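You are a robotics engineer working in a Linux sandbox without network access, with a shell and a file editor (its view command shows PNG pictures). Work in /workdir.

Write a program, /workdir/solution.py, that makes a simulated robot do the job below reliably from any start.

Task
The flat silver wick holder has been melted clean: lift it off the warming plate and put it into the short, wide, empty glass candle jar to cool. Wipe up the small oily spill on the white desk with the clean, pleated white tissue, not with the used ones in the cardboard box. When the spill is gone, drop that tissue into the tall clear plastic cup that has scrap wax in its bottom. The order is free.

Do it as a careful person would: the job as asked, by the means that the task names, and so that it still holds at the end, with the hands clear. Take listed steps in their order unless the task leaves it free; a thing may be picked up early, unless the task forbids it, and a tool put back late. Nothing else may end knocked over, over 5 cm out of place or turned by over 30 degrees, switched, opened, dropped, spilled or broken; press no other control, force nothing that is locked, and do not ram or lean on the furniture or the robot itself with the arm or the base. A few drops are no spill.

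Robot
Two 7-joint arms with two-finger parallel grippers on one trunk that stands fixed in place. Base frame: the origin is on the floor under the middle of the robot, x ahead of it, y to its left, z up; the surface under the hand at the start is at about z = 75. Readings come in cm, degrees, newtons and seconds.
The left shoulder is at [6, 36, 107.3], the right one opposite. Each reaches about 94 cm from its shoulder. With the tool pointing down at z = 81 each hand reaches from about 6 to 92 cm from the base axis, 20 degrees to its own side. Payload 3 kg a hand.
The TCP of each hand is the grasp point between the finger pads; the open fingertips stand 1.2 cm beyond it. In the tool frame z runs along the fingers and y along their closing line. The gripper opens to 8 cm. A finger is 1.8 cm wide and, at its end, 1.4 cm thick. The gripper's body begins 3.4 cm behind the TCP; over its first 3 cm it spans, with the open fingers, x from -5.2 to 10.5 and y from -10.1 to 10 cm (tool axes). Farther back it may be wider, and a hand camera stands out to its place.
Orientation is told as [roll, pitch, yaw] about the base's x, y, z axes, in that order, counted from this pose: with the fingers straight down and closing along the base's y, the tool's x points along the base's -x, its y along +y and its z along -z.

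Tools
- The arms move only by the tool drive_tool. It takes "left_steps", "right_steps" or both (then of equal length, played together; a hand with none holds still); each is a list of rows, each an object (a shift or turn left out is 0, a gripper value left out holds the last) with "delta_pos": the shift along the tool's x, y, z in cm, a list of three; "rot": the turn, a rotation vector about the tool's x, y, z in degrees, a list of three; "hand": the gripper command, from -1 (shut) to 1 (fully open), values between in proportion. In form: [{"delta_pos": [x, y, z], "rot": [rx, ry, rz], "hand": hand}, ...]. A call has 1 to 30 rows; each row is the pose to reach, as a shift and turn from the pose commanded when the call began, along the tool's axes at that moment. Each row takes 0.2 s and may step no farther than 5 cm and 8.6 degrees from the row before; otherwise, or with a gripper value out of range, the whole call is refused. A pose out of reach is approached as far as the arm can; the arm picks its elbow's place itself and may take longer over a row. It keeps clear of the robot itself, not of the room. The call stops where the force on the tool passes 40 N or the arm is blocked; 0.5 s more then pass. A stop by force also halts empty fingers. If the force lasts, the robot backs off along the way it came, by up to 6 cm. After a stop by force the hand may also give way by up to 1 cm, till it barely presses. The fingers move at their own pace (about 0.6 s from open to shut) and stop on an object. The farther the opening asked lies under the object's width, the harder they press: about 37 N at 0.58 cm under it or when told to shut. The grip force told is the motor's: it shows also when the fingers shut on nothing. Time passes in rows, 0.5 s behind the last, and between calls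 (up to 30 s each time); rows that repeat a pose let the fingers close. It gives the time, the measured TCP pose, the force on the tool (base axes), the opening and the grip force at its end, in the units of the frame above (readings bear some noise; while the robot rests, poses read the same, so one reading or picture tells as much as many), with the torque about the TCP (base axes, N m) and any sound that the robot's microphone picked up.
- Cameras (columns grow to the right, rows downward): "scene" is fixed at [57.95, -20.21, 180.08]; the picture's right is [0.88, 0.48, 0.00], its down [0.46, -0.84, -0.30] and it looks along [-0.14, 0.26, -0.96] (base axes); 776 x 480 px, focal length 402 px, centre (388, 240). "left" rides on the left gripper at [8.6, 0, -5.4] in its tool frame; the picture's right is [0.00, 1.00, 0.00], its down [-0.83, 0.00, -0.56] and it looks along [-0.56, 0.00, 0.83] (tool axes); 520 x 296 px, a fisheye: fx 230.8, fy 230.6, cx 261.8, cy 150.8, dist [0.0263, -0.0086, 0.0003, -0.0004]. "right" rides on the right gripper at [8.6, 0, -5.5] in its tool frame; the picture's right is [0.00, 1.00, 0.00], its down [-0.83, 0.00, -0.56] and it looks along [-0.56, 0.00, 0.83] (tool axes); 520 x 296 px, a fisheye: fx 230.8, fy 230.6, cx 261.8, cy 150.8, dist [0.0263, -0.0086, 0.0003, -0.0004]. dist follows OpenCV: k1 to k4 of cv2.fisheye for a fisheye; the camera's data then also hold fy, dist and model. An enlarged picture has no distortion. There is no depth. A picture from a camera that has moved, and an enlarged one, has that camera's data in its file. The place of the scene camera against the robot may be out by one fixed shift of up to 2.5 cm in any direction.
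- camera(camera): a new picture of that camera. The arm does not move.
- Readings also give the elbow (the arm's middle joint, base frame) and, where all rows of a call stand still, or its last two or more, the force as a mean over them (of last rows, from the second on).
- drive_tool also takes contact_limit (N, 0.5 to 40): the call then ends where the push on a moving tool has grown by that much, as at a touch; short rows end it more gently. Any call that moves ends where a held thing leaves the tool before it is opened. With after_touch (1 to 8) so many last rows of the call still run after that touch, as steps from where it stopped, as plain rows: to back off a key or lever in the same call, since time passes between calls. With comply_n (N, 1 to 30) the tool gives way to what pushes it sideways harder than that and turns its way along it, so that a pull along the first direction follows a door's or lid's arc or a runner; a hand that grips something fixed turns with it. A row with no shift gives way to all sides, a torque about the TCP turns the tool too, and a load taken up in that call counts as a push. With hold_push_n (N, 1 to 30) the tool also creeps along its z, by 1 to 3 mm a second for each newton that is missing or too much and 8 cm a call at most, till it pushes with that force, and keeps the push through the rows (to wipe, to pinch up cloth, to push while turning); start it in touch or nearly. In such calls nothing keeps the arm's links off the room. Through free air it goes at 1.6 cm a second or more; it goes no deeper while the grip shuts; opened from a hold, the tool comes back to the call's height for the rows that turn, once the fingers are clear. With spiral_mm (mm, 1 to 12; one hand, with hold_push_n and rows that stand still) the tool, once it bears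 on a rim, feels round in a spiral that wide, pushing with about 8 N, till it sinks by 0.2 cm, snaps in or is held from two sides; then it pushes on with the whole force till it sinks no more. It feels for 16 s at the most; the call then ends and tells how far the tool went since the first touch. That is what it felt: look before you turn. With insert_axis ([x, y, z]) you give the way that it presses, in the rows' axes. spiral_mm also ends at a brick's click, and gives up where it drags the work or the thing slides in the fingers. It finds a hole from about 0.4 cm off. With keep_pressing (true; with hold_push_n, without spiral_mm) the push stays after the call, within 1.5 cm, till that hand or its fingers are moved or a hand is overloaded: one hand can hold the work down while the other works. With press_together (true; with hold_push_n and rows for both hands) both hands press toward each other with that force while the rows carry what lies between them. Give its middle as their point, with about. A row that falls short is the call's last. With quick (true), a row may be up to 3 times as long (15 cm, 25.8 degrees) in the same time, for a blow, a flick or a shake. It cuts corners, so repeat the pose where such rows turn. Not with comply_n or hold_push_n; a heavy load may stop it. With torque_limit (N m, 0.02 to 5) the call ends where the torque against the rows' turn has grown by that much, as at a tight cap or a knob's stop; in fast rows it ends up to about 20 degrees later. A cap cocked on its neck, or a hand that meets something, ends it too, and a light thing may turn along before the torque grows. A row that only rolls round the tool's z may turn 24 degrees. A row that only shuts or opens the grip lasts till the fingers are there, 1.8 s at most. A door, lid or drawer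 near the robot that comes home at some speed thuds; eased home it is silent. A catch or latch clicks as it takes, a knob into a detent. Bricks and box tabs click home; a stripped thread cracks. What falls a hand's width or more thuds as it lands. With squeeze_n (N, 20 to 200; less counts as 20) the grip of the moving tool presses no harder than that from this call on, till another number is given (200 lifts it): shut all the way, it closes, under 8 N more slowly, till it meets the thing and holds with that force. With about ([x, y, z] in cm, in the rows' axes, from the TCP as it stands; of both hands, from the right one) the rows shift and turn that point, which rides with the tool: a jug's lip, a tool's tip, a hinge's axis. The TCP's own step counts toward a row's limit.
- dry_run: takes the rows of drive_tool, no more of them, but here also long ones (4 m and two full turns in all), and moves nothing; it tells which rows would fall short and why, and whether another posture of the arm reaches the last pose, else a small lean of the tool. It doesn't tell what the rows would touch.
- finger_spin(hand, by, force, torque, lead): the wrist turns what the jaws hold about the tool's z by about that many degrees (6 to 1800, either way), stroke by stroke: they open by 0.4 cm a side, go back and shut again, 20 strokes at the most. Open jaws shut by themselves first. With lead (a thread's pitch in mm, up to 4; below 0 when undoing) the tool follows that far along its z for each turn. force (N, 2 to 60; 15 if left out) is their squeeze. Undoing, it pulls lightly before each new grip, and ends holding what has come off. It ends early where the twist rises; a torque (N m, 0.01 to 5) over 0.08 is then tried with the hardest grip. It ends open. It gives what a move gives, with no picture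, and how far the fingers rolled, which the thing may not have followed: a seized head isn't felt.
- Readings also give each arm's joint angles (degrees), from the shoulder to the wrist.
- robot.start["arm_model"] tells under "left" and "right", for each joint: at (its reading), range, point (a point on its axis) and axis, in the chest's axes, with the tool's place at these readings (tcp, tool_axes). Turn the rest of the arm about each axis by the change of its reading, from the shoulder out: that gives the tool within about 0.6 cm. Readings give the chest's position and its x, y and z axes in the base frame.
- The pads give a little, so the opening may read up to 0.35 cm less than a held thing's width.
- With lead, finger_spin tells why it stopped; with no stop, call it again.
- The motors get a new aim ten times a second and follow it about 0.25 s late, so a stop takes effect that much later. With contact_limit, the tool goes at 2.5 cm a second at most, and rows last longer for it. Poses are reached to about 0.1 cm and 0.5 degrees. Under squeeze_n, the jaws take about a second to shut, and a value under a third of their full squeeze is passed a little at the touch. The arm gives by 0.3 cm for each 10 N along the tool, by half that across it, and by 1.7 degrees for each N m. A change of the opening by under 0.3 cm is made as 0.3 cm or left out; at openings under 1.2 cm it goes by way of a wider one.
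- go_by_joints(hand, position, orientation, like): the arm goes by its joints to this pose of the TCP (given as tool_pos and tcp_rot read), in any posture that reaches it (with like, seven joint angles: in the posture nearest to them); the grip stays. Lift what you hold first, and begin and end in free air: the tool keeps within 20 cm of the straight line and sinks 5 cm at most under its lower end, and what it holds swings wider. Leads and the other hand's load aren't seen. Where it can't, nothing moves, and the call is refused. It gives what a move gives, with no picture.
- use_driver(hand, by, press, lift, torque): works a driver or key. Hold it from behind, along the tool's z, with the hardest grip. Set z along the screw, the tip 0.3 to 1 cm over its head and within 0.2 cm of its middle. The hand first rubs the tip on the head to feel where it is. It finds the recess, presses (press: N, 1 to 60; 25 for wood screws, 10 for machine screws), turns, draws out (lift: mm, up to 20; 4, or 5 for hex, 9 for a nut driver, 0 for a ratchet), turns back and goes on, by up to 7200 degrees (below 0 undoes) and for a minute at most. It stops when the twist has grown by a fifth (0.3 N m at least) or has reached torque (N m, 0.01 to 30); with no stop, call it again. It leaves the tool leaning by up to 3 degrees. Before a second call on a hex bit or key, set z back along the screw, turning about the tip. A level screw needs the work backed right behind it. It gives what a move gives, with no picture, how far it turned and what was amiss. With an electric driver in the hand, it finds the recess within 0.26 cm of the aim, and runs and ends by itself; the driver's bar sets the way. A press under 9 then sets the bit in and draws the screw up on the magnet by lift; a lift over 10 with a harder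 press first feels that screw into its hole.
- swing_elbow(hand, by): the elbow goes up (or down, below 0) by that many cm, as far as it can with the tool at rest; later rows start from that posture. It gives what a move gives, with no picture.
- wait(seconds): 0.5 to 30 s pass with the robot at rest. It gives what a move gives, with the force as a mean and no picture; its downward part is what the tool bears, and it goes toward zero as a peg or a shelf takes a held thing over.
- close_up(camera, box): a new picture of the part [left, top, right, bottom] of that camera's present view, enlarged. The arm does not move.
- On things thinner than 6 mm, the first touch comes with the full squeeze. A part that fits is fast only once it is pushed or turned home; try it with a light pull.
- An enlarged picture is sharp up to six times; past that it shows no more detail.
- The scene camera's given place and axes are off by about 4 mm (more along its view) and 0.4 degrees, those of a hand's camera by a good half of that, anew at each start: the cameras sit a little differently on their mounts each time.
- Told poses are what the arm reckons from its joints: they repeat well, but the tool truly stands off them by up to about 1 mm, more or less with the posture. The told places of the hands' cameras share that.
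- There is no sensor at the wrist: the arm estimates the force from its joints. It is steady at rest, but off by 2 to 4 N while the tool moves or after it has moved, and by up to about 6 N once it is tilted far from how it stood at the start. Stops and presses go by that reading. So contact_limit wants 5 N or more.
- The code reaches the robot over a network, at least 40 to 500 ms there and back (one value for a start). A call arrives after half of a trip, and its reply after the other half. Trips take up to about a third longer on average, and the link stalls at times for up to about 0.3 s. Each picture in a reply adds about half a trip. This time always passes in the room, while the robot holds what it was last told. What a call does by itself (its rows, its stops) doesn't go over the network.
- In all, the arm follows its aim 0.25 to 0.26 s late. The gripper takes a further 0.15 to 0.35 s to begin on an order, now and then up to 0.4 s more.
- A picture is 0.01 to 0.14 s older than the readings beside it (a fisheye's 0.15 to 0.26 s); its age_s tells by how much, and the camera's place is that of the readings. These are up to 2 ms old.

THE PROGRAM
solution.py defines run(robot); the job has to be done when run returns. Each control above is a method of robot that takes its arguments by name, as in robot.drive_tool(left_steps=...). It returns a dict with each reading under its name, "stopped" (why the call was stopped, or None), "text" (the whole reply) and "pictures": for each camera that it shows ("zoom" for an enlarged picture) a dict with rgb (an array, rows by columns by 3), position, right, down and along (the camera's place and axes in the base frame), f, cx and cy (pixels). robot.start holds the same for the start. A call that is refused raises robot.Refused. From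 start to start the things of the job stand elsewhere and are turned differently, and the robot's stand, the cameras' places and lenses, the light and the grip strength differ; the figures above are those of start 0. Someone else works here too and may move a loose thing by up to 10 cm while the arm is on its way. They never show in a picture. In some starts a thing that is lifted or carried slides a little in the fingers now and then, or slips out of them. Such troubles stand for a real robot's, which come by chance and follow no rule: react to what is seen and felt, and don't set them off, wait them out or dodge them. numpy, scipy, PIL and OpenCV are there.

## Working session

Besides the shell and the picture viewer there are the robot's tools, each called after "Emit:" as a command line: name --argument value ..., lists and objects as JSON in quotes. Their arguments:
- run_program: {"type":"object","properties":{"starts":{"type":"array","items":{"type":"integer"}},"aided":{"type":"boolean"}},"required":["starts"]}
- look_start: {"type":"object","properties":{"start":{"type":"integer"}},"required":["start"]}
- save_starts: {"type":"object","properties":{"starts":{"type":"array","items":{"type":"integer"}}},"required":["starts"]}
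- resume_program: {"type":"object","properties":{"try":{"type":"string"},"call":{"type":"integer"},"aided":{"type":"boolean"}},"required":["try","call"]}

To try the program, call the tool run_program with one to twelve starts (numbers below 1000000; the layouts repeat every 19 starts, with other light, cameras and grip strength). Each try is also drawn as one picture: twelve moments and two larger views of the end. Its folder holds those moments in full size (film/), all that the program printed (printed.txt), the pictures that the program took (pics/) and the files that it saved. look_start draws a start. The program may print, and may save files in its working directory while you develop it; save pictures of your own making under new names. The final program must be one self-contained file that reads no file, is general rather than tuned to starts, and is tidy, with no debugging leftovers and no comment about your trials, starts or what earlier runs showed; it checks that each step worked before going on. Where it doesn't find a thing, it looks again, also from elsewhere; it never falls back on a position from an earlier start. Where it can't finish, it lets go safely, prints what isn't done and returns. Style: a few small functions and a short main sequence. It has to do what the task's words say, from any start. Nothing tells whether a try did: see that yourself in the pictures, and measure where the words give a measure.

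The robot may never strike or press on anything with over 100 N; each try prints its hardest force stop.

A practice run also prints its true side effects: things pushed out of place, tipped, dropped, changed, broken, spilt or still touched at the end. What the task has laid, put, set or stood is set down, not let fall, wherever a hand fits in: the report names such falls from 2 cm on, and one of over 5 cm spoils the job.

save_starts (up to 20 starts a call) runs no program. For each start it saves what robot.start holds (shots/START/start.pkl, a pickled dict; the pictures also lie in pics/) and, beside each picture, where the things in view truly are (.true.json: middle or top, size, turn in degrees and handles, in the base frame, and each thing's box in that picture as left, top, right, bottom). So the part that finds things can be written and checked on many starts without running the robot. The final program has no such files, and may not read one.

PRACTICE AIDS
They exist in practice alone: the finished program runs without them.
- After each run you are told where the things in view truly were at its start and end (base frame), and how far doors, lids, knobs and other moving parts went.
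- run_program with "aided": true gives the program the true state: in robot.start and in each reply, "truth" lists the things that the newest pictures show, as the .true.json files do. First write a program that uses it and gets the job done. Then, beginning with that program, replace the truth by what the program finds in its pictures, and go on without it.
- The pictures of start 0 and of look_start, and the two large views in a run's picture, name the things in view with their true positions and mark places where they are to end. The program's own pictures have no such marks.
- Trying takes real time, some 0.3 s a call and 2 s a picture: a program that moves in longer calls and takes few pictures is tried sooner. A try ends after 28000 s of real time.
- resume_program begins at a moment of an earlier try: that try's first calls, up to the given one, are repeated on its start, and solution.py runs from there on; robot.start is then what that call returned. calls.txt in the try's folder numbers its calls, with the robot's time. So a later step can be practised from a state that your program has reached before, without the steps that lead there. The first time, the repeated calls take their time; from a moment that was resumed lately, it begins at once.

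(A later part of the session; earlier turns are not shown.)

View /workdir/viz/m.png

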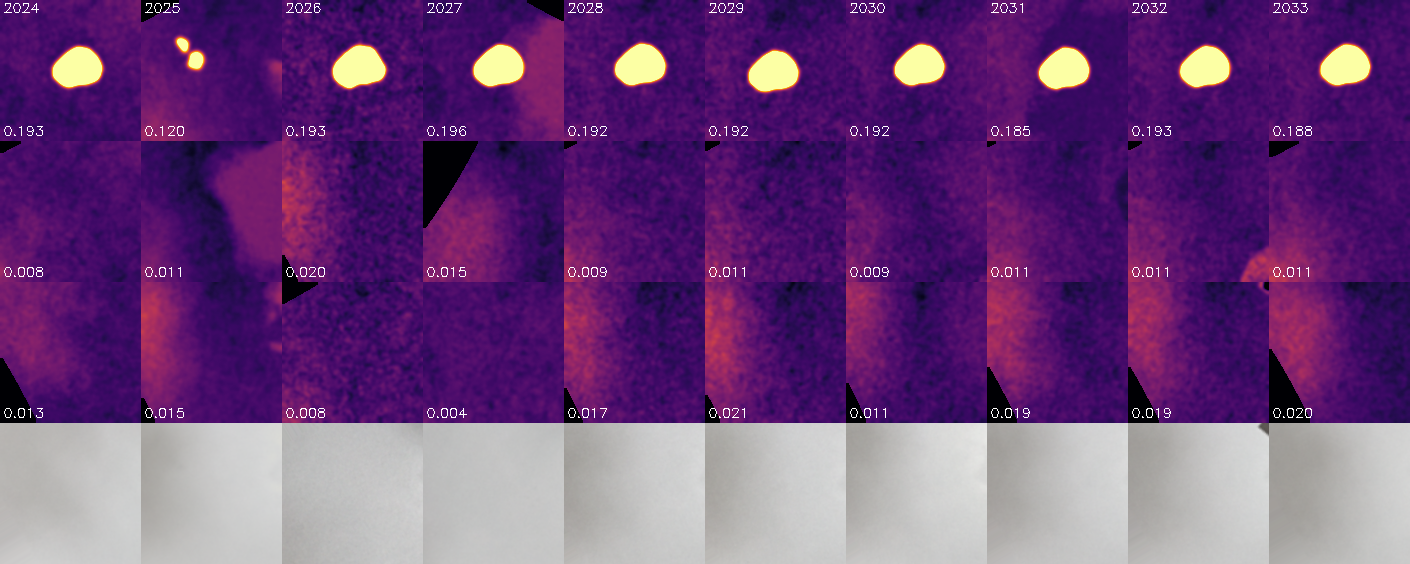

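Emit:
run_program --starts '[2046,2034,2035,2036,2037,2038,2039,2040,2041,2042]'

```text
start 2046: the program ran to its end; ended at 242 s after 153 calls; force stops 0; side effects: none; picture: runs/034_start2046/film.png
truly, at the start (base frame, cm): waxy wick holder middle [69.4, 15.1, 86.6], turned 155.0 degrees; empty candle jar middle [42.1, 2.5, 79.4], turned 55.0 degrees; tissue middle [63.9, -12.7, 75.5], its own corners [[56.7, -11.7, 75.0], [62.5, -19.8, 75.2], [71.1, -13.8, 75.4], [65.1, -5.5, 75.0]], 85% lying open; plastic cup middle [80.8, -24.9, 82.5], turned -16.0 degrees; warming plate dial middle [60.2, 17.5, 79.5], turned to 0.0 degrees (shut 0.0, open 210.0); warming plate middle [69.1, 20.1, 80.6], turned -82.0 degrees; warming plate switch middle [71.8, 5.6, 80.6], turned to -0.0 degrees (shut 0.0, open 24.0); front box flap middle [92.1, 3.1, 97.4], turned to 181.1 degrees (shut 0.0, open 200.0); used tissue middle [97.8, 2.9, 95.9], its own corners [[95.9, 3.3, 98.5], [96.5, 1.3, 97.9], [101.2, -0.5, 94.3], [97.9, 7.5, 95.4]], 90% lying open
truly, at the end (base frame, cm): waxy wick holder middle [41.9, 2.9, 80.3], turned 149.0 degrees; empty candle jar middle [42.4, 2.6, 79.4], turned 57.0 degrees; tissue middle [79.3, -25.2, 79.6], its own corners [[78.3, -25.2, 83.0], [79.8, -27.4, 81.9], [78.3, -25.4, 79.3], [78.5, -23.1, 78.4]], 9% lying open; plastic cup middle [80.8, -24.9, 82.5], turned -16.0 degrees; heat gun switch middle [65.8, 54.1, 80.3], turned to -0.0 degrees (shut 0.0, open 24.0); heat gun cord middle [69.8, 75.1, 94.7]; heat gun middle [65.0, 50.2, 77.4], turned -103.0 degrees
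truly, parts that move: warming plate dial turns from 0 (shut) to 210 (open) degrees: 0 at the start, 0 to 0 on the way, 0 at the end; warming plate switch turns from 0 (shut) to 24 (open) degrees: -0 at the start, -0 to -0 on the way, -0 at the end; front box flap turns from 0 (shut) to 200 (open) degrees: 181.1 at the start, 181.1 to 181.1 on the way, 181.1 at the end; heat gun switch turns from 0 (shut) to 24 (open) degrees: -0 at the start, -0 to -0 on the way, -0 at the end; tare key slides from 0 (shut) to 2 (open) mm: -0 at the start, -0 to -0 on the way, -0 at the end; left box flap turns from 0 (shut) to 200 (open) degrees: 158.1 at the start, 158.1 to 158.1 on the way, 158.1 at the end; right box flap turns from 0 (shut) to 200 (open) degrees: 136.1 at the start, 136.1 to 136.1 on the way, 136.1 at the end

start 2034: the program ran to its end; ended at 287 s after 145 calls; force stops 0; side effects: none; picture: runs/034_start2034/film.png
truly, at the start (base frame, cm): waxy wick holder middle [66.0, 19.7, 86.6], turned 90.0 degrees; empty candle jar middle [31.1, 23.9, 79.4], turned -27.0 degrees; tissue middle [58.9, -12.7, 75.5], its own corners [[51.7, -11.7, 75.0], [57.5, -19.8, 75.2], [66.1, -13.8, 75.4], [60.1, -5.5, 75.0]], 85% lying open; plastic cup middle [63.5, -26.1, 82.5], turned -79.0 degrees; front box flap middle [87.1, 3.1, 97.4], turned to 181.1 degrees (shut 0.0, open 200.0); left box flap middle [99.4, 19.0, 98.8], turned to 158.1 degrees (shut 0.0, open 200.0); warming plate middle [64.1, 20.1, 80.6], turned -82.0 degrees; used tissue middle [92.8, 2.9, 95.9], its own corners [[90.9, 3.3, 98.5], [91.5, 1.3, 97.9], [96.2, -0.5, 94.3], [92.9, 7.4, 95.4]], 90% lying open; warming plate dial middle [55.2, 17.5, 79.5], turned to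 0.0 degrees (shut 0.0, open 210.0); warming plate switch middle [66.8, 5.5, 80.6], turned to -0.0 degrees (shut 0.0, open 24.0)
truly, at the end (base frame, cm): waxy wick holder middle [31.0, 23.6, 80.3], turned 75.0 degrees; empty candle jar middle [31.2, 24.2, 79.4], turned -27.0 degrees; tissue middle [63.6, -26.1, 78.6], its own corners [[64.6, -25.0, 78.7], [62.0, -28.8, 81.2], [61.3, -24.4, 77.4], [65.3, -24.6, 77.4]], 19% lying open; plastic cup middle [63.5, -26.1, 82.5], turned -79.0 degrees; heat gun switch middle [60.8, 54.0, 80.3], turned to -0.0 degrees (shut 0.0, open 24.0); heat gun cord middle [64.9, 75.1, 94.7]; heat gun middle [60.0, 50.2, 77.4], turned -103.0 degrees
truly, parts that move: front box flap turns from 0 (shut) to 200 (open) degrees: 181.1 at the start, 181.1 to 181.1 on the way, 181.1 at the end; left box flap turns from 0 (shut) to 200 (open) degrees: 158.1 at the start, 158.1 to 158.1 on the way, 158.1 at the end; warming plate dial turns from 0 (shut) to 210 (open) degrees: 0 at the start, 0 to 0 on the way, 0 at the end; warming plate switch turns from 0 (shut) to 24 (open) degrees: -0 at the start, -0 to -0 on the way, -0 at the end; heat gun switch turns from 0 (shut) to 24 (open) degrees: -0 at the start, -0 to -0 on the way, -0 at the end; right box flap turns from 0 (shut) to 200 (open) degrees: 136.1 at the start, 136.1 to 136.1 on the way, 136.1 at the end; tare key slides from 0 (shut) to 2 (open) mm: -0 at the start, -0 to -0 on the way, -0 at the end

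start 2035: the program ran to its end; ended at 288 s after 163 calls; force stops 0; side effects: none; picture: runs/034_start2035/film.png
truly, at the start (base frame, cm): waxy wick holder middle [55.7, 35.3, 86.6], turned -81.0 degrees; empty candle jar middle [40.8, 39.5, 79.4], turned 175.0 degrees; tissue middle [53.9, -2.7, 75.5], its own corners [[46.7, -1.7, 75.0], [52.5, -9.8, 75.2], [61.1, -3.8, 75.4], [55.1, 4.5, 75.0]], 85% lying open; plastic cup middle [77.5, -8.0, 82.5], turned -84.0 degrees; warming plate middle [59.1, 30.1, 80.6], turned -82.0 degrees; warming plate dial middle [50.2, 27.5, 79.5], turned to 0.0 degrees (shut 0.0, open 210.0)
truly, at the end (base frame, cm): waxy wick holder middle [40.9, 39.3, 80.3], turned -57.0 degrees; empty candle jar middle [40.7, 39.8, 79.4], turned 175.0 degrees; tissue middle [77.4, -7.8, 78.4], its own corners [[79.9, -6.1, 80.6], [76.9, -10.9, 79.7], [76.4, -10.0, 77.4], [78.7, -5.6, 79.3]], 19% lying open; plastic cup middle [77.5, -8.0, 82.5], turned -84.0 degrees; heat gun switch middle [55.9, 64.0, 80.3], turned to -0.0 degrees (shut 0.0, open 24.0); heat gun middle [55.0, 60.2, 77.4], turned -103.0 degrees; warming plate dial middle [50.2, 27.5, 79.5], turned to 0.0 degrees (shut 0.0, open 210.0); warming plate middle [59.1, 30.1, 80.6], turned -82.0 degrees; fan rotor middle [47.3, -76.1, 82.4], turned to 0.0 degrees (shut 0.0, open 360.0); fan head middle [47.4, -77.1, 82.4], turned to -0.0 degrees (shut 0.0, open 25.0); heat gun cord middle [59.9, 85.1, 94.7]
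truly, parts that move: warming plate dial turns from 0 (shut) to 210 (open) degrees: 0 at the start, 0 to 0 on the way, 0 at the end; warming plate switch turns from 0 (shut) to 24 (open) degrees: -0 at the start, -0 to -0 on the way, -0 at the end; front box flap turns from 0 (shut) to 200 (open) degrees: 181.1 at the start, 181.1 to 181.1 on the way, 181.1 at the end; left box flap turns from 0 (shut) to 200 (open) degrees: 158.1 at the start, 158.1 to 158.1 on the way, 158.1 at the end; right box flap turns from 0 (shut) to 200 (open) degrees: 136.1 at the start, 136.1 to 136.1 on the way, 136.1 at the end; back box flap turns from 0 (shut) to 200 (open) degrees: 89 at the start, 89 to 89 on the way, 89 at the end; tare key slides from 0 (shut) to 2 (open) mm: -0 at the start, -0 to -0 on the way, -0 at the end; fan rotor turns from 0 (shut) to 360 (open) degrees: 0 at the start, 0 to 0 on the way, 0 at the end
Looking again: the wick holder is no longer where it was

start 2036: the program ran to its end; ended at 288 s after 168 calls; force stops 0; side effects: none; picture: runs/034_start2036/film.png
truly, at the start (base frame, cm): waxy wick holder middle [62.0, 26.6, 86.6], turned 4.0 degrees; empty candle jar middle [33.1, 8.0, 79.4], turned -28.0 degrees; tissue middle [58.9, -12.7, 75.5], its own corners [[51.7, -11.7, 75.0], [57.5, -19.8, 75.2], [66.1, -13.8, 75.4], [60.1, -5.5, 75.0]], 85% lying open; plastic cup middle [67.0, -24.5, 82.5], turned 171.0 degrees; warming plate middle [64.1, 20.1, 80.6], turned -82.0 degrees; warming plate dial middle [55.2, 17.5, 79.5], turned to 0.0 degrees (shut 0.0, open 210.0); front box flap middle [87.1, 3.1, 97.4], turned to 181.1 degrees (shut 0.0, open 200.0); warming plate switch middle [66.8, 5.6, 80.6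], turned to -0.0 degrees (shut 0.0, open 24.0)
truly, at the end (base frame, cm): waxy wick holder middle [33.5, 8.1, 80.3], turned -1.0 degrees; empty candle jar middle [33.0, 8.1, 79.4], turned -29.0 degrees; tissue middle [66.7, -25.0, 78.3], its own corners [[65.4, -26.7, 77.4], [65.5, -21.8, 79.5], [64.4, -24.4, 77.5], [67.2, -26.1, 80.3]], 15% lying open; plastic cup middle [67.0, -24.4, 82.5], turned 172.0 degrees; heat gun switch middle [60.8, 54.1, 80.3], turned to -0.0 degrees (shut 0.0, open 24.0); heat gun cord middle [64.8, 75.1, 94.7]; heat gun middle [60.0, 50.2, 77.4], turned -103.0 degrees
truly, parts that move: warming plate dial turns from 0 (shut) to 210 (open) degrees: 0 at the start, 0 to 0 on the way, 0 at the end; front box flap turns from 0 (shut) to 200 (open) degrees: 181.1 at the start, 181.1 to 181.1 on the way, 181.1 at the end; warming plate switch turns from 0 (shut) to 24 (open) degrees: -0 at the start, -0 to -0 on the way, -0 at the end; heat gun switch turns from 0 (shut) to 24 (open) degrees: -0 at the start, -0 to -0 on the way, -0 at the end; left box flap turns from 0 (shut) to 200 (open) degrees: 158.1 at the start, 158.1 to 158.1 on the way, 158.1 at the end; right box flap turns from 0 (shut) to 200 (open) degrees: 136.1 at the start, 136.1 to 136.1 on the way, 136.1 at the end; tare key slides from 0 (shut) to 2 (open) mm: -0 at the start, -0 to -0 on the way, -0 at the end
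Looking again: the holder is not in the fingers

start 2037: the program ran to its end; ended at 326 s after 190 calls; force stops 0; side effects: none; picture: runs/034_start2037/film.png
truly, at the start (base frame, cm): waxy wick holder middle [62.7, 23.6, 86.6], turned -94.0 degrees; empty candle jar middle [37.1, 27.8, 79.4], turned 10.0 degrees; tissue middle [58.9, -12.7, 75.5], its own corners [[51.7, -11.7, 75.0], [57.5, -19.8, 75.2], [66.1, -13.8, 75.4], [60.1, -5.5, 75.0]], 85% lying open; plastic cup middle [54.1, -26.3, 82.5], turned -22.0 degrees; warming plate dial middle [55.2, 17.5, 79.5], turned to 0.0 degrees (shut 0.0, open 210.0); warming plate middle [64.1, 20.1, 80.6], turned -82.0 degrees; warming plate switch middle [66.8, 5.5, 80.6], turned to -0.0 degrees (shut 0.0, open 24.0)
truly, at the end (base frame, cm): waxy wick holder middle [37.0, 27.5, 80.3], turned -91.0 degrees; empty candle jar middle [37.0, 28.0, 79.4], turned 11.0 degrees; tissue middle [54.4, -27.5, 79.4], its own corners [[51.4, -27.4, 79.4], [54.3, -29.5, 83.1], [54.9, -24.5, 82.0], [54.2, -26.2, 77.6]], 15% lying open; plastic cup middle [54.1, -26.3, 82.5], turned -22.0 degrees; heat gun switch middle [60.8, 54.0, 80.3], turned to -0.0 degrees (shut 0.0, open 24.0); heat gun cord middle [64.9, 75.1, 94.7]; heat gun middle [60.0, 50.2, 77.4], turned -103.0 degrees
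truly, parts that move: warming plate dial turns from 0 (shut) to 210 (open) degrees: 0 at the start, 0 to 0 on the way, 0 at the end; warming plate switch turns from 0 (shut) to 24 (open) degrees: -0 at the start, -0 to -0 on the way, -0 at the end; front box flap turns from 0 (shut) to 200 (open) degrees: 181.1 at the start, 181.1 to 181.1 on the way, 181.1 at the end; heat gun switch turns from 0 (shut) to 24 (open) degrees: -0 at the start, -0 to -0 on the way, -0 at the end; tare key slides from 0 (shut) to 2 (open) mm: -0 at the start, -0 to -0 on the way, -0 at the end; left box flap turns from 0 (shut) to 200 (open) degrees: 158.1 at the start, 158.1 to 158.1 on the way, 158.1 at the end; right box flap turns from 0 (shut) to 200 (open) degrees: 136.1 at the start, 136.1 to 136.1 on the way, 136.1 at the end
Looking again: the wick holder is no longer where it was
Looking again: the wick holder is no longer where it was

start 2038: the program ran to its end; ended at 248 s after 145 calls; force stops 0; side effects: none; picture: runs/034_start2038/film.png
truly, at the start (base frame, cm): waxy wick holder middle [62.7, 17.0, 86.6], turned -113.0 degrees; empty candle jar middle [34.2, 19.8, 79.4], turned 24.0 degrees; tissue middle [58.9, -12.7, 75.5], its own corners [[51.7, -11.7, 75.0], [57.5, -19.8, 75.2], [66.1, -13.8, 75.4], [60.1, -5.5, 75.0]], 85% lying open; plastic cup middle [80.8, -22.1, 82.5], turned 146.0 degrees; warming plate dial middle [55.2, 17.5, 79.5], turned to 0.0 degrees (shut 0.0, open 210.0); warming plate middle [64.1, 20.1, 80.6], turned -82.0 degrees
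truly, at the end (base frame, cm): waxy wick holder middle [34.0, 19.4, 80.3], turned -118.0 degrees; empty candle jar middle [34.3, 20.0, 79.4], turned 24.0 degrees; tissue middle [80.5, -20.5, 81.3], its own corners [[79.0, -19.1, 85.9], [78.0, -21.6, 78.5], [82.0, -20.3, 77.4], [79.9, -19.0, 83.4]], 12% lying open; plastic cup middle [80.8, -22.1, 82.5], turned 146.0 degrees; heat gun switch middle [60.8, 54.1, 80.3], turned to -0.0 degrees (shut 0.0, open 24.0); heat gun cord middle [64.8, 75.1, 94.7]; heat gun middle [60.0, 50.2, 77.4], turned -103.0 degrees
truly, parts that move: warming plate dial turns from 0 (shut) to 210 (open) degrees: 0 at the start, 0 to 0 on the way, 0 at the end; warming plate switch turns from 0 (shut) to 24 (open) degrees: -0 at the start, -0 to -0 on the way, -0 at the end; front box flap turns from 0 (shut) to 200 (open) degrees: 181.1 at the start, 181.1 to 181.1 on the way, 181.1 at the end; heat gun switch turns from 0 (shut) to 24 (open) degrees: -0 at the start, -0 to -0 on the way, -0 at the end; tare key slides from 0 (shut) to 2 (open) mm: -0 at the start, -0 to -0 on the way, -0 at the end; left box flap turns from 0 (shut) to 200 (open) degrees: 158.1 at the start, 158.1 to 158.1 on the way, 158.1 at the end; right box flap turns from 0 (shut) to 200 (open) degrees: 136.1 at the start, 136.1 to 136.1 on the way, 136.1 at the end

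start 2039: the program ran to its end; ended at 279 s after 145 calls; force stops 0; side effects: none; picture: runs/034_start2039/film.png
truly, at the start (base frame, cm): waxy wick holder middle [68.5, 22.3, 86.6], turned -16.0 degrees; empty candle jar middle [50.3, -1.7, 79.4], turned 36.0 degrees; tissue middle [63.9, -12.7, 75.5], its own corners [[56.7, -11.7, 75.0], [62.5, -19.8, 75.2], [71.1, -13.8, 75.4], [65.1, -5.5, 75.0]], 85% lying open; plastic cup middle [72.6, -28.7, 82.5], turned -44.0 degrees; front box flap middle [92.1, 3.1, 97.4], turned to 181.1 degrees (shut 0.0, open 200.0); warming plate middle [69.1, 20.1, 80.6], turned -82.0 degrees; warming plate dial middle [60.2, 17.5, 79.5], turned to 0.0 degrees (shut 0.0, open 210.0); used tissue middle [97.8, 2.9, 95.9], its own corners [[95.9, 3.3, 98.5], [96.5, 1.3, 97.9], [101.2, -0.5, 94.3], [97.9, 7.5, 95.4]], 90% lying open
truly, at the end (base frame, cm): waxy wick holder middle [50.6, -1.8, 80.3], turned -16.0 degrees; empty candle jar middle [50.0, -1.7, 79.4], turned 36.0 degrees; tissue middle [72.7, -29.2, 78.4], its own corners [[73.9, -27.8, 77.8], [72.5, -31.5, 79.2], [72.2, -29.9, 77.4], [72.9, -27.0, 78.1]], 17% lying open; plastic cup middle [72.6, -28.7, 82.5], turned -44.0 degrees; heat gun switch middle [65.8, 54.1, 80.3], turned to -0.0 degrees (shut 0.0, open 24.0); heat gun cord middle [69.8, 75.1, 94.7]; heat gun middle [65.0, 50.2, 77.4], turned -103.0 degrees
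truly, parts that move: front box flap turns from 0 (shut) to 200 (open) degrees: 181.1 at the start, 181.1 to 181.1 on the way, 181.1 at the end; warming plate dial turns from 0 (shut) to 210 (open) degrees: 0 at the start, 0 to 0 on the way, 0 at the end; warming plate switch turns from 0 (shut) to 24 (open) degrees: -0 at the start, -0 to -0 on the way, -0 at the end; heat gun switch turns from 0 (shut) to 24 (open) degrees: -0 at the start, -0 to -0 on the way, -0 at the end; right box flap turns from 0 (shut) to 200 (open) degrees: 136.1 at the start, 136.1 to 136.1 on the way, 136.1 at the end; left box flap turns from 0 (shut) to 200 (open) degrees: 158.1 at the start, 158.1 to 158.1 on the way, 158.1 at the end; tare key slides from 0 (shut) to 2 (open) mm: -0 at the start, -0 to -0 on the way, -0 at the end

start 2040: the program ran to its end; ended at 246 s after 145 calls; force stops 0; side effects: none; picture: runs/034_start2040/film.png
truly, at the start (base frame, cm): waxy wick holder middle [65.6, 16.1, 86.6], turned 27.0 degrees; empty candle jar middle [33.1, 5.0, 79.4], turned 178.0 degrees; tissue middle [58.9, -12.7, 75.5], its own corners [[51.7, -11.7, 75.0], [57.5, -19.8, 75.2], [66.1, -13.8, 75.4], [60.1, -5.5, 75.0]], 85% lying open; plastic cup middle [74.6, -7.8, 82.5], turned -120.0 degrees; warming plate dial middle [55.2, 17.5, 79.5], turned to 0.0 degrees (shut 0.0, open 210.0); warming plate middle [64.1, 20.1, 80.6], turned -82.0 degrees
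truly, at the end (base frame, cm): waxy wick holder middle [32.8, 4.6, 80.3], turned 30.0 degrees; empty candle jar middle [33.4, 4.9, 79.4], turned 179.0 degrees; tissue middle [74.0, -6.6, 79.0], its own corners [[73.6, -5.0, 80.0], [71.8, -7.5, 78.6], [73.2, -6.7, 77.5], [75.4, -5.0, 80.1]], 12% lying open; plastic cup middle [74.6, -7.8, 82.5], turned -120.0 degrees; heat gun switch middle [60.8, 54.0, 80.3], turned to -0.0 degrees (shut 0.0, open 24.0); heat gun cord middle [64.9, 75.1, 94.7]; heat gun middle [60.0, 50.2, 77.4], turned -103.0 degrees
truly, parts that move: warming plate dial turns from 0 (shut) to 210 (open) degrees: 0 at the start, 0 to 0 on the way, 0 at the end; warming plate switch turns from 0 (shut) to 24 (open) degrees: -0 at the start, -0 to -0 on the way, -0 at the end; front box flap turns from 0 (shut) to 200 (open) degrees: 181.1 at the start, 181.1 to 181.1 on the way, 181.1 at the end; heat gun switch turns from 0 (shut) to 24 (open) degrees: -0 at the start, -0 to -0 on the way, -0 at the end; left box flap turns from 0 (shut) to 200 (open) degrees: 158.1 at the start, 158.1 to 158.1 on the way, 158.1 at the end; right box flap turns from 0 (shut) to 200 (open) degrees: 136.1 at the start, 136.1 to 136.1 on the way, 136.1 at the end; tare key slides from 0 (shut) to 2 (open) mm: -0 at the start, -0 to -0 on the way, -0 at the end; back box flap turns from 0 (shut) to 200 (open) degrees: 89 at the start, 89 to 89 on the way, 89 at the end

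start 2041: the program ran to its end; ended at 225 s after 142 calls; force stops 0; side effects: none; picture: runs/034_start2041/film.png
truly, at the start (base frame, cm): waxy wick holder middle [65.4, 22.2, 86.6], turned -9.0 degrees; empty candle jar middle [45.8, 6.6, 79.4], turned 113.0 degrees; tissue middle [58.9, -7.7, 75.5], its own corners [[51.7, -6.7, 75.0], [57.5, -14.8, 75.2], [66.1, -8.8, 75.4], [60.1, -0.5, 75.0]], 85% lying open; plastic cup middle [65.5, -22.5, 82.5], turned 140.0 degrees; front box flap middle [87.1, 8.1, 97.4], turned to 181.1 degrees (shut 0.0, open 200.0); warming plate dial middle [55.2, 22.5, 79.5], turned to 0.0 degrees (shut 0.0, open 210.0); warming plate switch middle [66.8, 10.5, 80.6], turned to -0.0 degrees (shut 0.0, open 24.0); warming plate middle [64.1, 25.1, 80.6], turned -82.0 degrees
truly, at the end (base frame, cm): waxy wick holder middle [46.1, 6.3, 80.3], turned -14.0 degrees; empty candle jar middle [45.5, 6.5, 79.4], turned 113.0 degrees; tissue middle [64.8, -22.3, 78.7], its own corners [[66.7, -20.2, 78.2], [66.7, -25.0, 78.7], [64.1, -25.2, 79.2], [62.9, -21.6, 78.6]], 18% lying open; plastic cup middle [65.5, -22.5, 82.5], turned 140.0 degrees; heat gun switch middle [60.8, 59.0, 80.3], turned to -0.0 degrees (shut 0.0, open 24.0); heat gun middle [60.0, 55.2, 77.4], turned -103.0 degrees; heat gun cord middle [64.9, 80.1, 94.7]; warming plate dial middle [55.2, 22.5, 79.5], turned to 0.0 degrees (shut 0.0, open 210.0)
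truly, parts that move: front box flap turns from 0 (shut) to 200 (open) degrees: 181.1 at the start, 181.1 to 181.1 on the way, 181.1 at the end; warming plate dial turns from 0 (shut) to 210 (open) degrees: 0 at the start, 0 to 0 on the way, 0 at the end; warming plate switch turns from 0 (shut) to 24 (open) degrees: -0 at the start, -0 to -0 on the way, -0 at the end; left box flap turns from 0 (shut) to 200 (open) degrees: 158.1 at the start, 158.1 to 158.1 on the way, 158.1 at the end; right box flap turns from 0 (shut) to 200 (open) degrees: 136.1 at the start, 136.1 to 136.1 on the way, 136.1 at the end; tare key slides from 0 (shut) to 2 (open) mm: -0 at the start, -0 to -0 on the way, -0 at the end; heat gun switch turns from 0 (shut) to 24 (open) degrees: -0 at the start, -0 to -0 on the way, -0 at the end

start 2042: the program ran to its end; ended at 225 s after 132 calls; force stops 0; side effects: none; picture: runs/034_start2042/film.png
truly, at the start (base frame, cm): waxy wick holder middle [68.1, 22.5, 86.6], turned 49.0 degrees; empty candle jar middle [48.7, 34.0, 79.4], turned -36.0 degrees; tissue middle [63.9, -12.7, 75.5], its own corners [[56.7, -11.7, 75.0], [62.5, -19.8, 75.2], [71.1, -13.8, 75.4], [65.1, -5.5, 75.0]], 85% lying open; plastic cup middle [77.6, -19.4, 82.5], turned 48.0 degrees; warming plate middle [69.1, 20.1, 80.6], turned -82.0 degrees; warming plate dial middle [60.2, 17.5, 79.5], turned to 0.0 degrees (shut 0.0, open 210.0); front box flap middle [92.1, 3.1, 97.4], turned to 181.1 degrees (shut 0.0, open 200.0)
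truly, at the end (base frame, cm): waxy wick holder middle [49.0, 34.5, 80.0], turned 93.0 degrees; empty candle jar middle [49.0, 34.3, 79.4], turned -38.0 degrees; tissue middle [77.5, -19.4, 78.7], its own corners [[75.1, -18.1, 78.1], [75.4, -21.2, 78.4], [80.2, -19.9, 80.6], [77.1, -16.9, 77.4]], 17% lying open; plastic cup middle [77.6, -19.4, 82.5], turned 48.0 degrees; heat gun switch middle [65.8, 54.0, 80.3], turned to -0.0 degrees (shut 0.0, open 24.0); heat gun cord middle [69.9, 75.1, 94.7]; heat gun middle [65.0, 50.2, 77.4], turned -103.0 degrees
truly, parts that move: warming plate dial turns from 0 (shut) to 210 (open) degrees: 0 at the start, 0 to 0 on the way, 0 at the end; front box flap turns from 0 (shut) to 200 (open) degrees: 181.1 at the start, 181.1 to 181.1 on the way, 181.1 at the end; warming plate switch turns from 0 (shut) to 24 (open) degrees: -0 at the start, -0 to -0 on the way, -0 at the end; heat gun switch turns from 0 (shut) to 24 (open) degrees: -0 at the start, -0 to -0 on the way, -0 at the end; left box flap turns from 0 (shut) to 200 (open) degrees: 158.1 at the start, 158.1 to 158.1 on the way, 158.1 at the end; right box flap turns from 0 (shut) to 200 (open) degrees: 136.1 at the start, 136.1 to 136.1 on the way, 136.1 at the end; tare key slides from 0 (shut) to 2 (open) mm: -0 at the start, -0 to -0 on the way, -0 at the end
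```

```bash
cd /workdir && python3 chk.py '034*'
```

```text
(no output)
```

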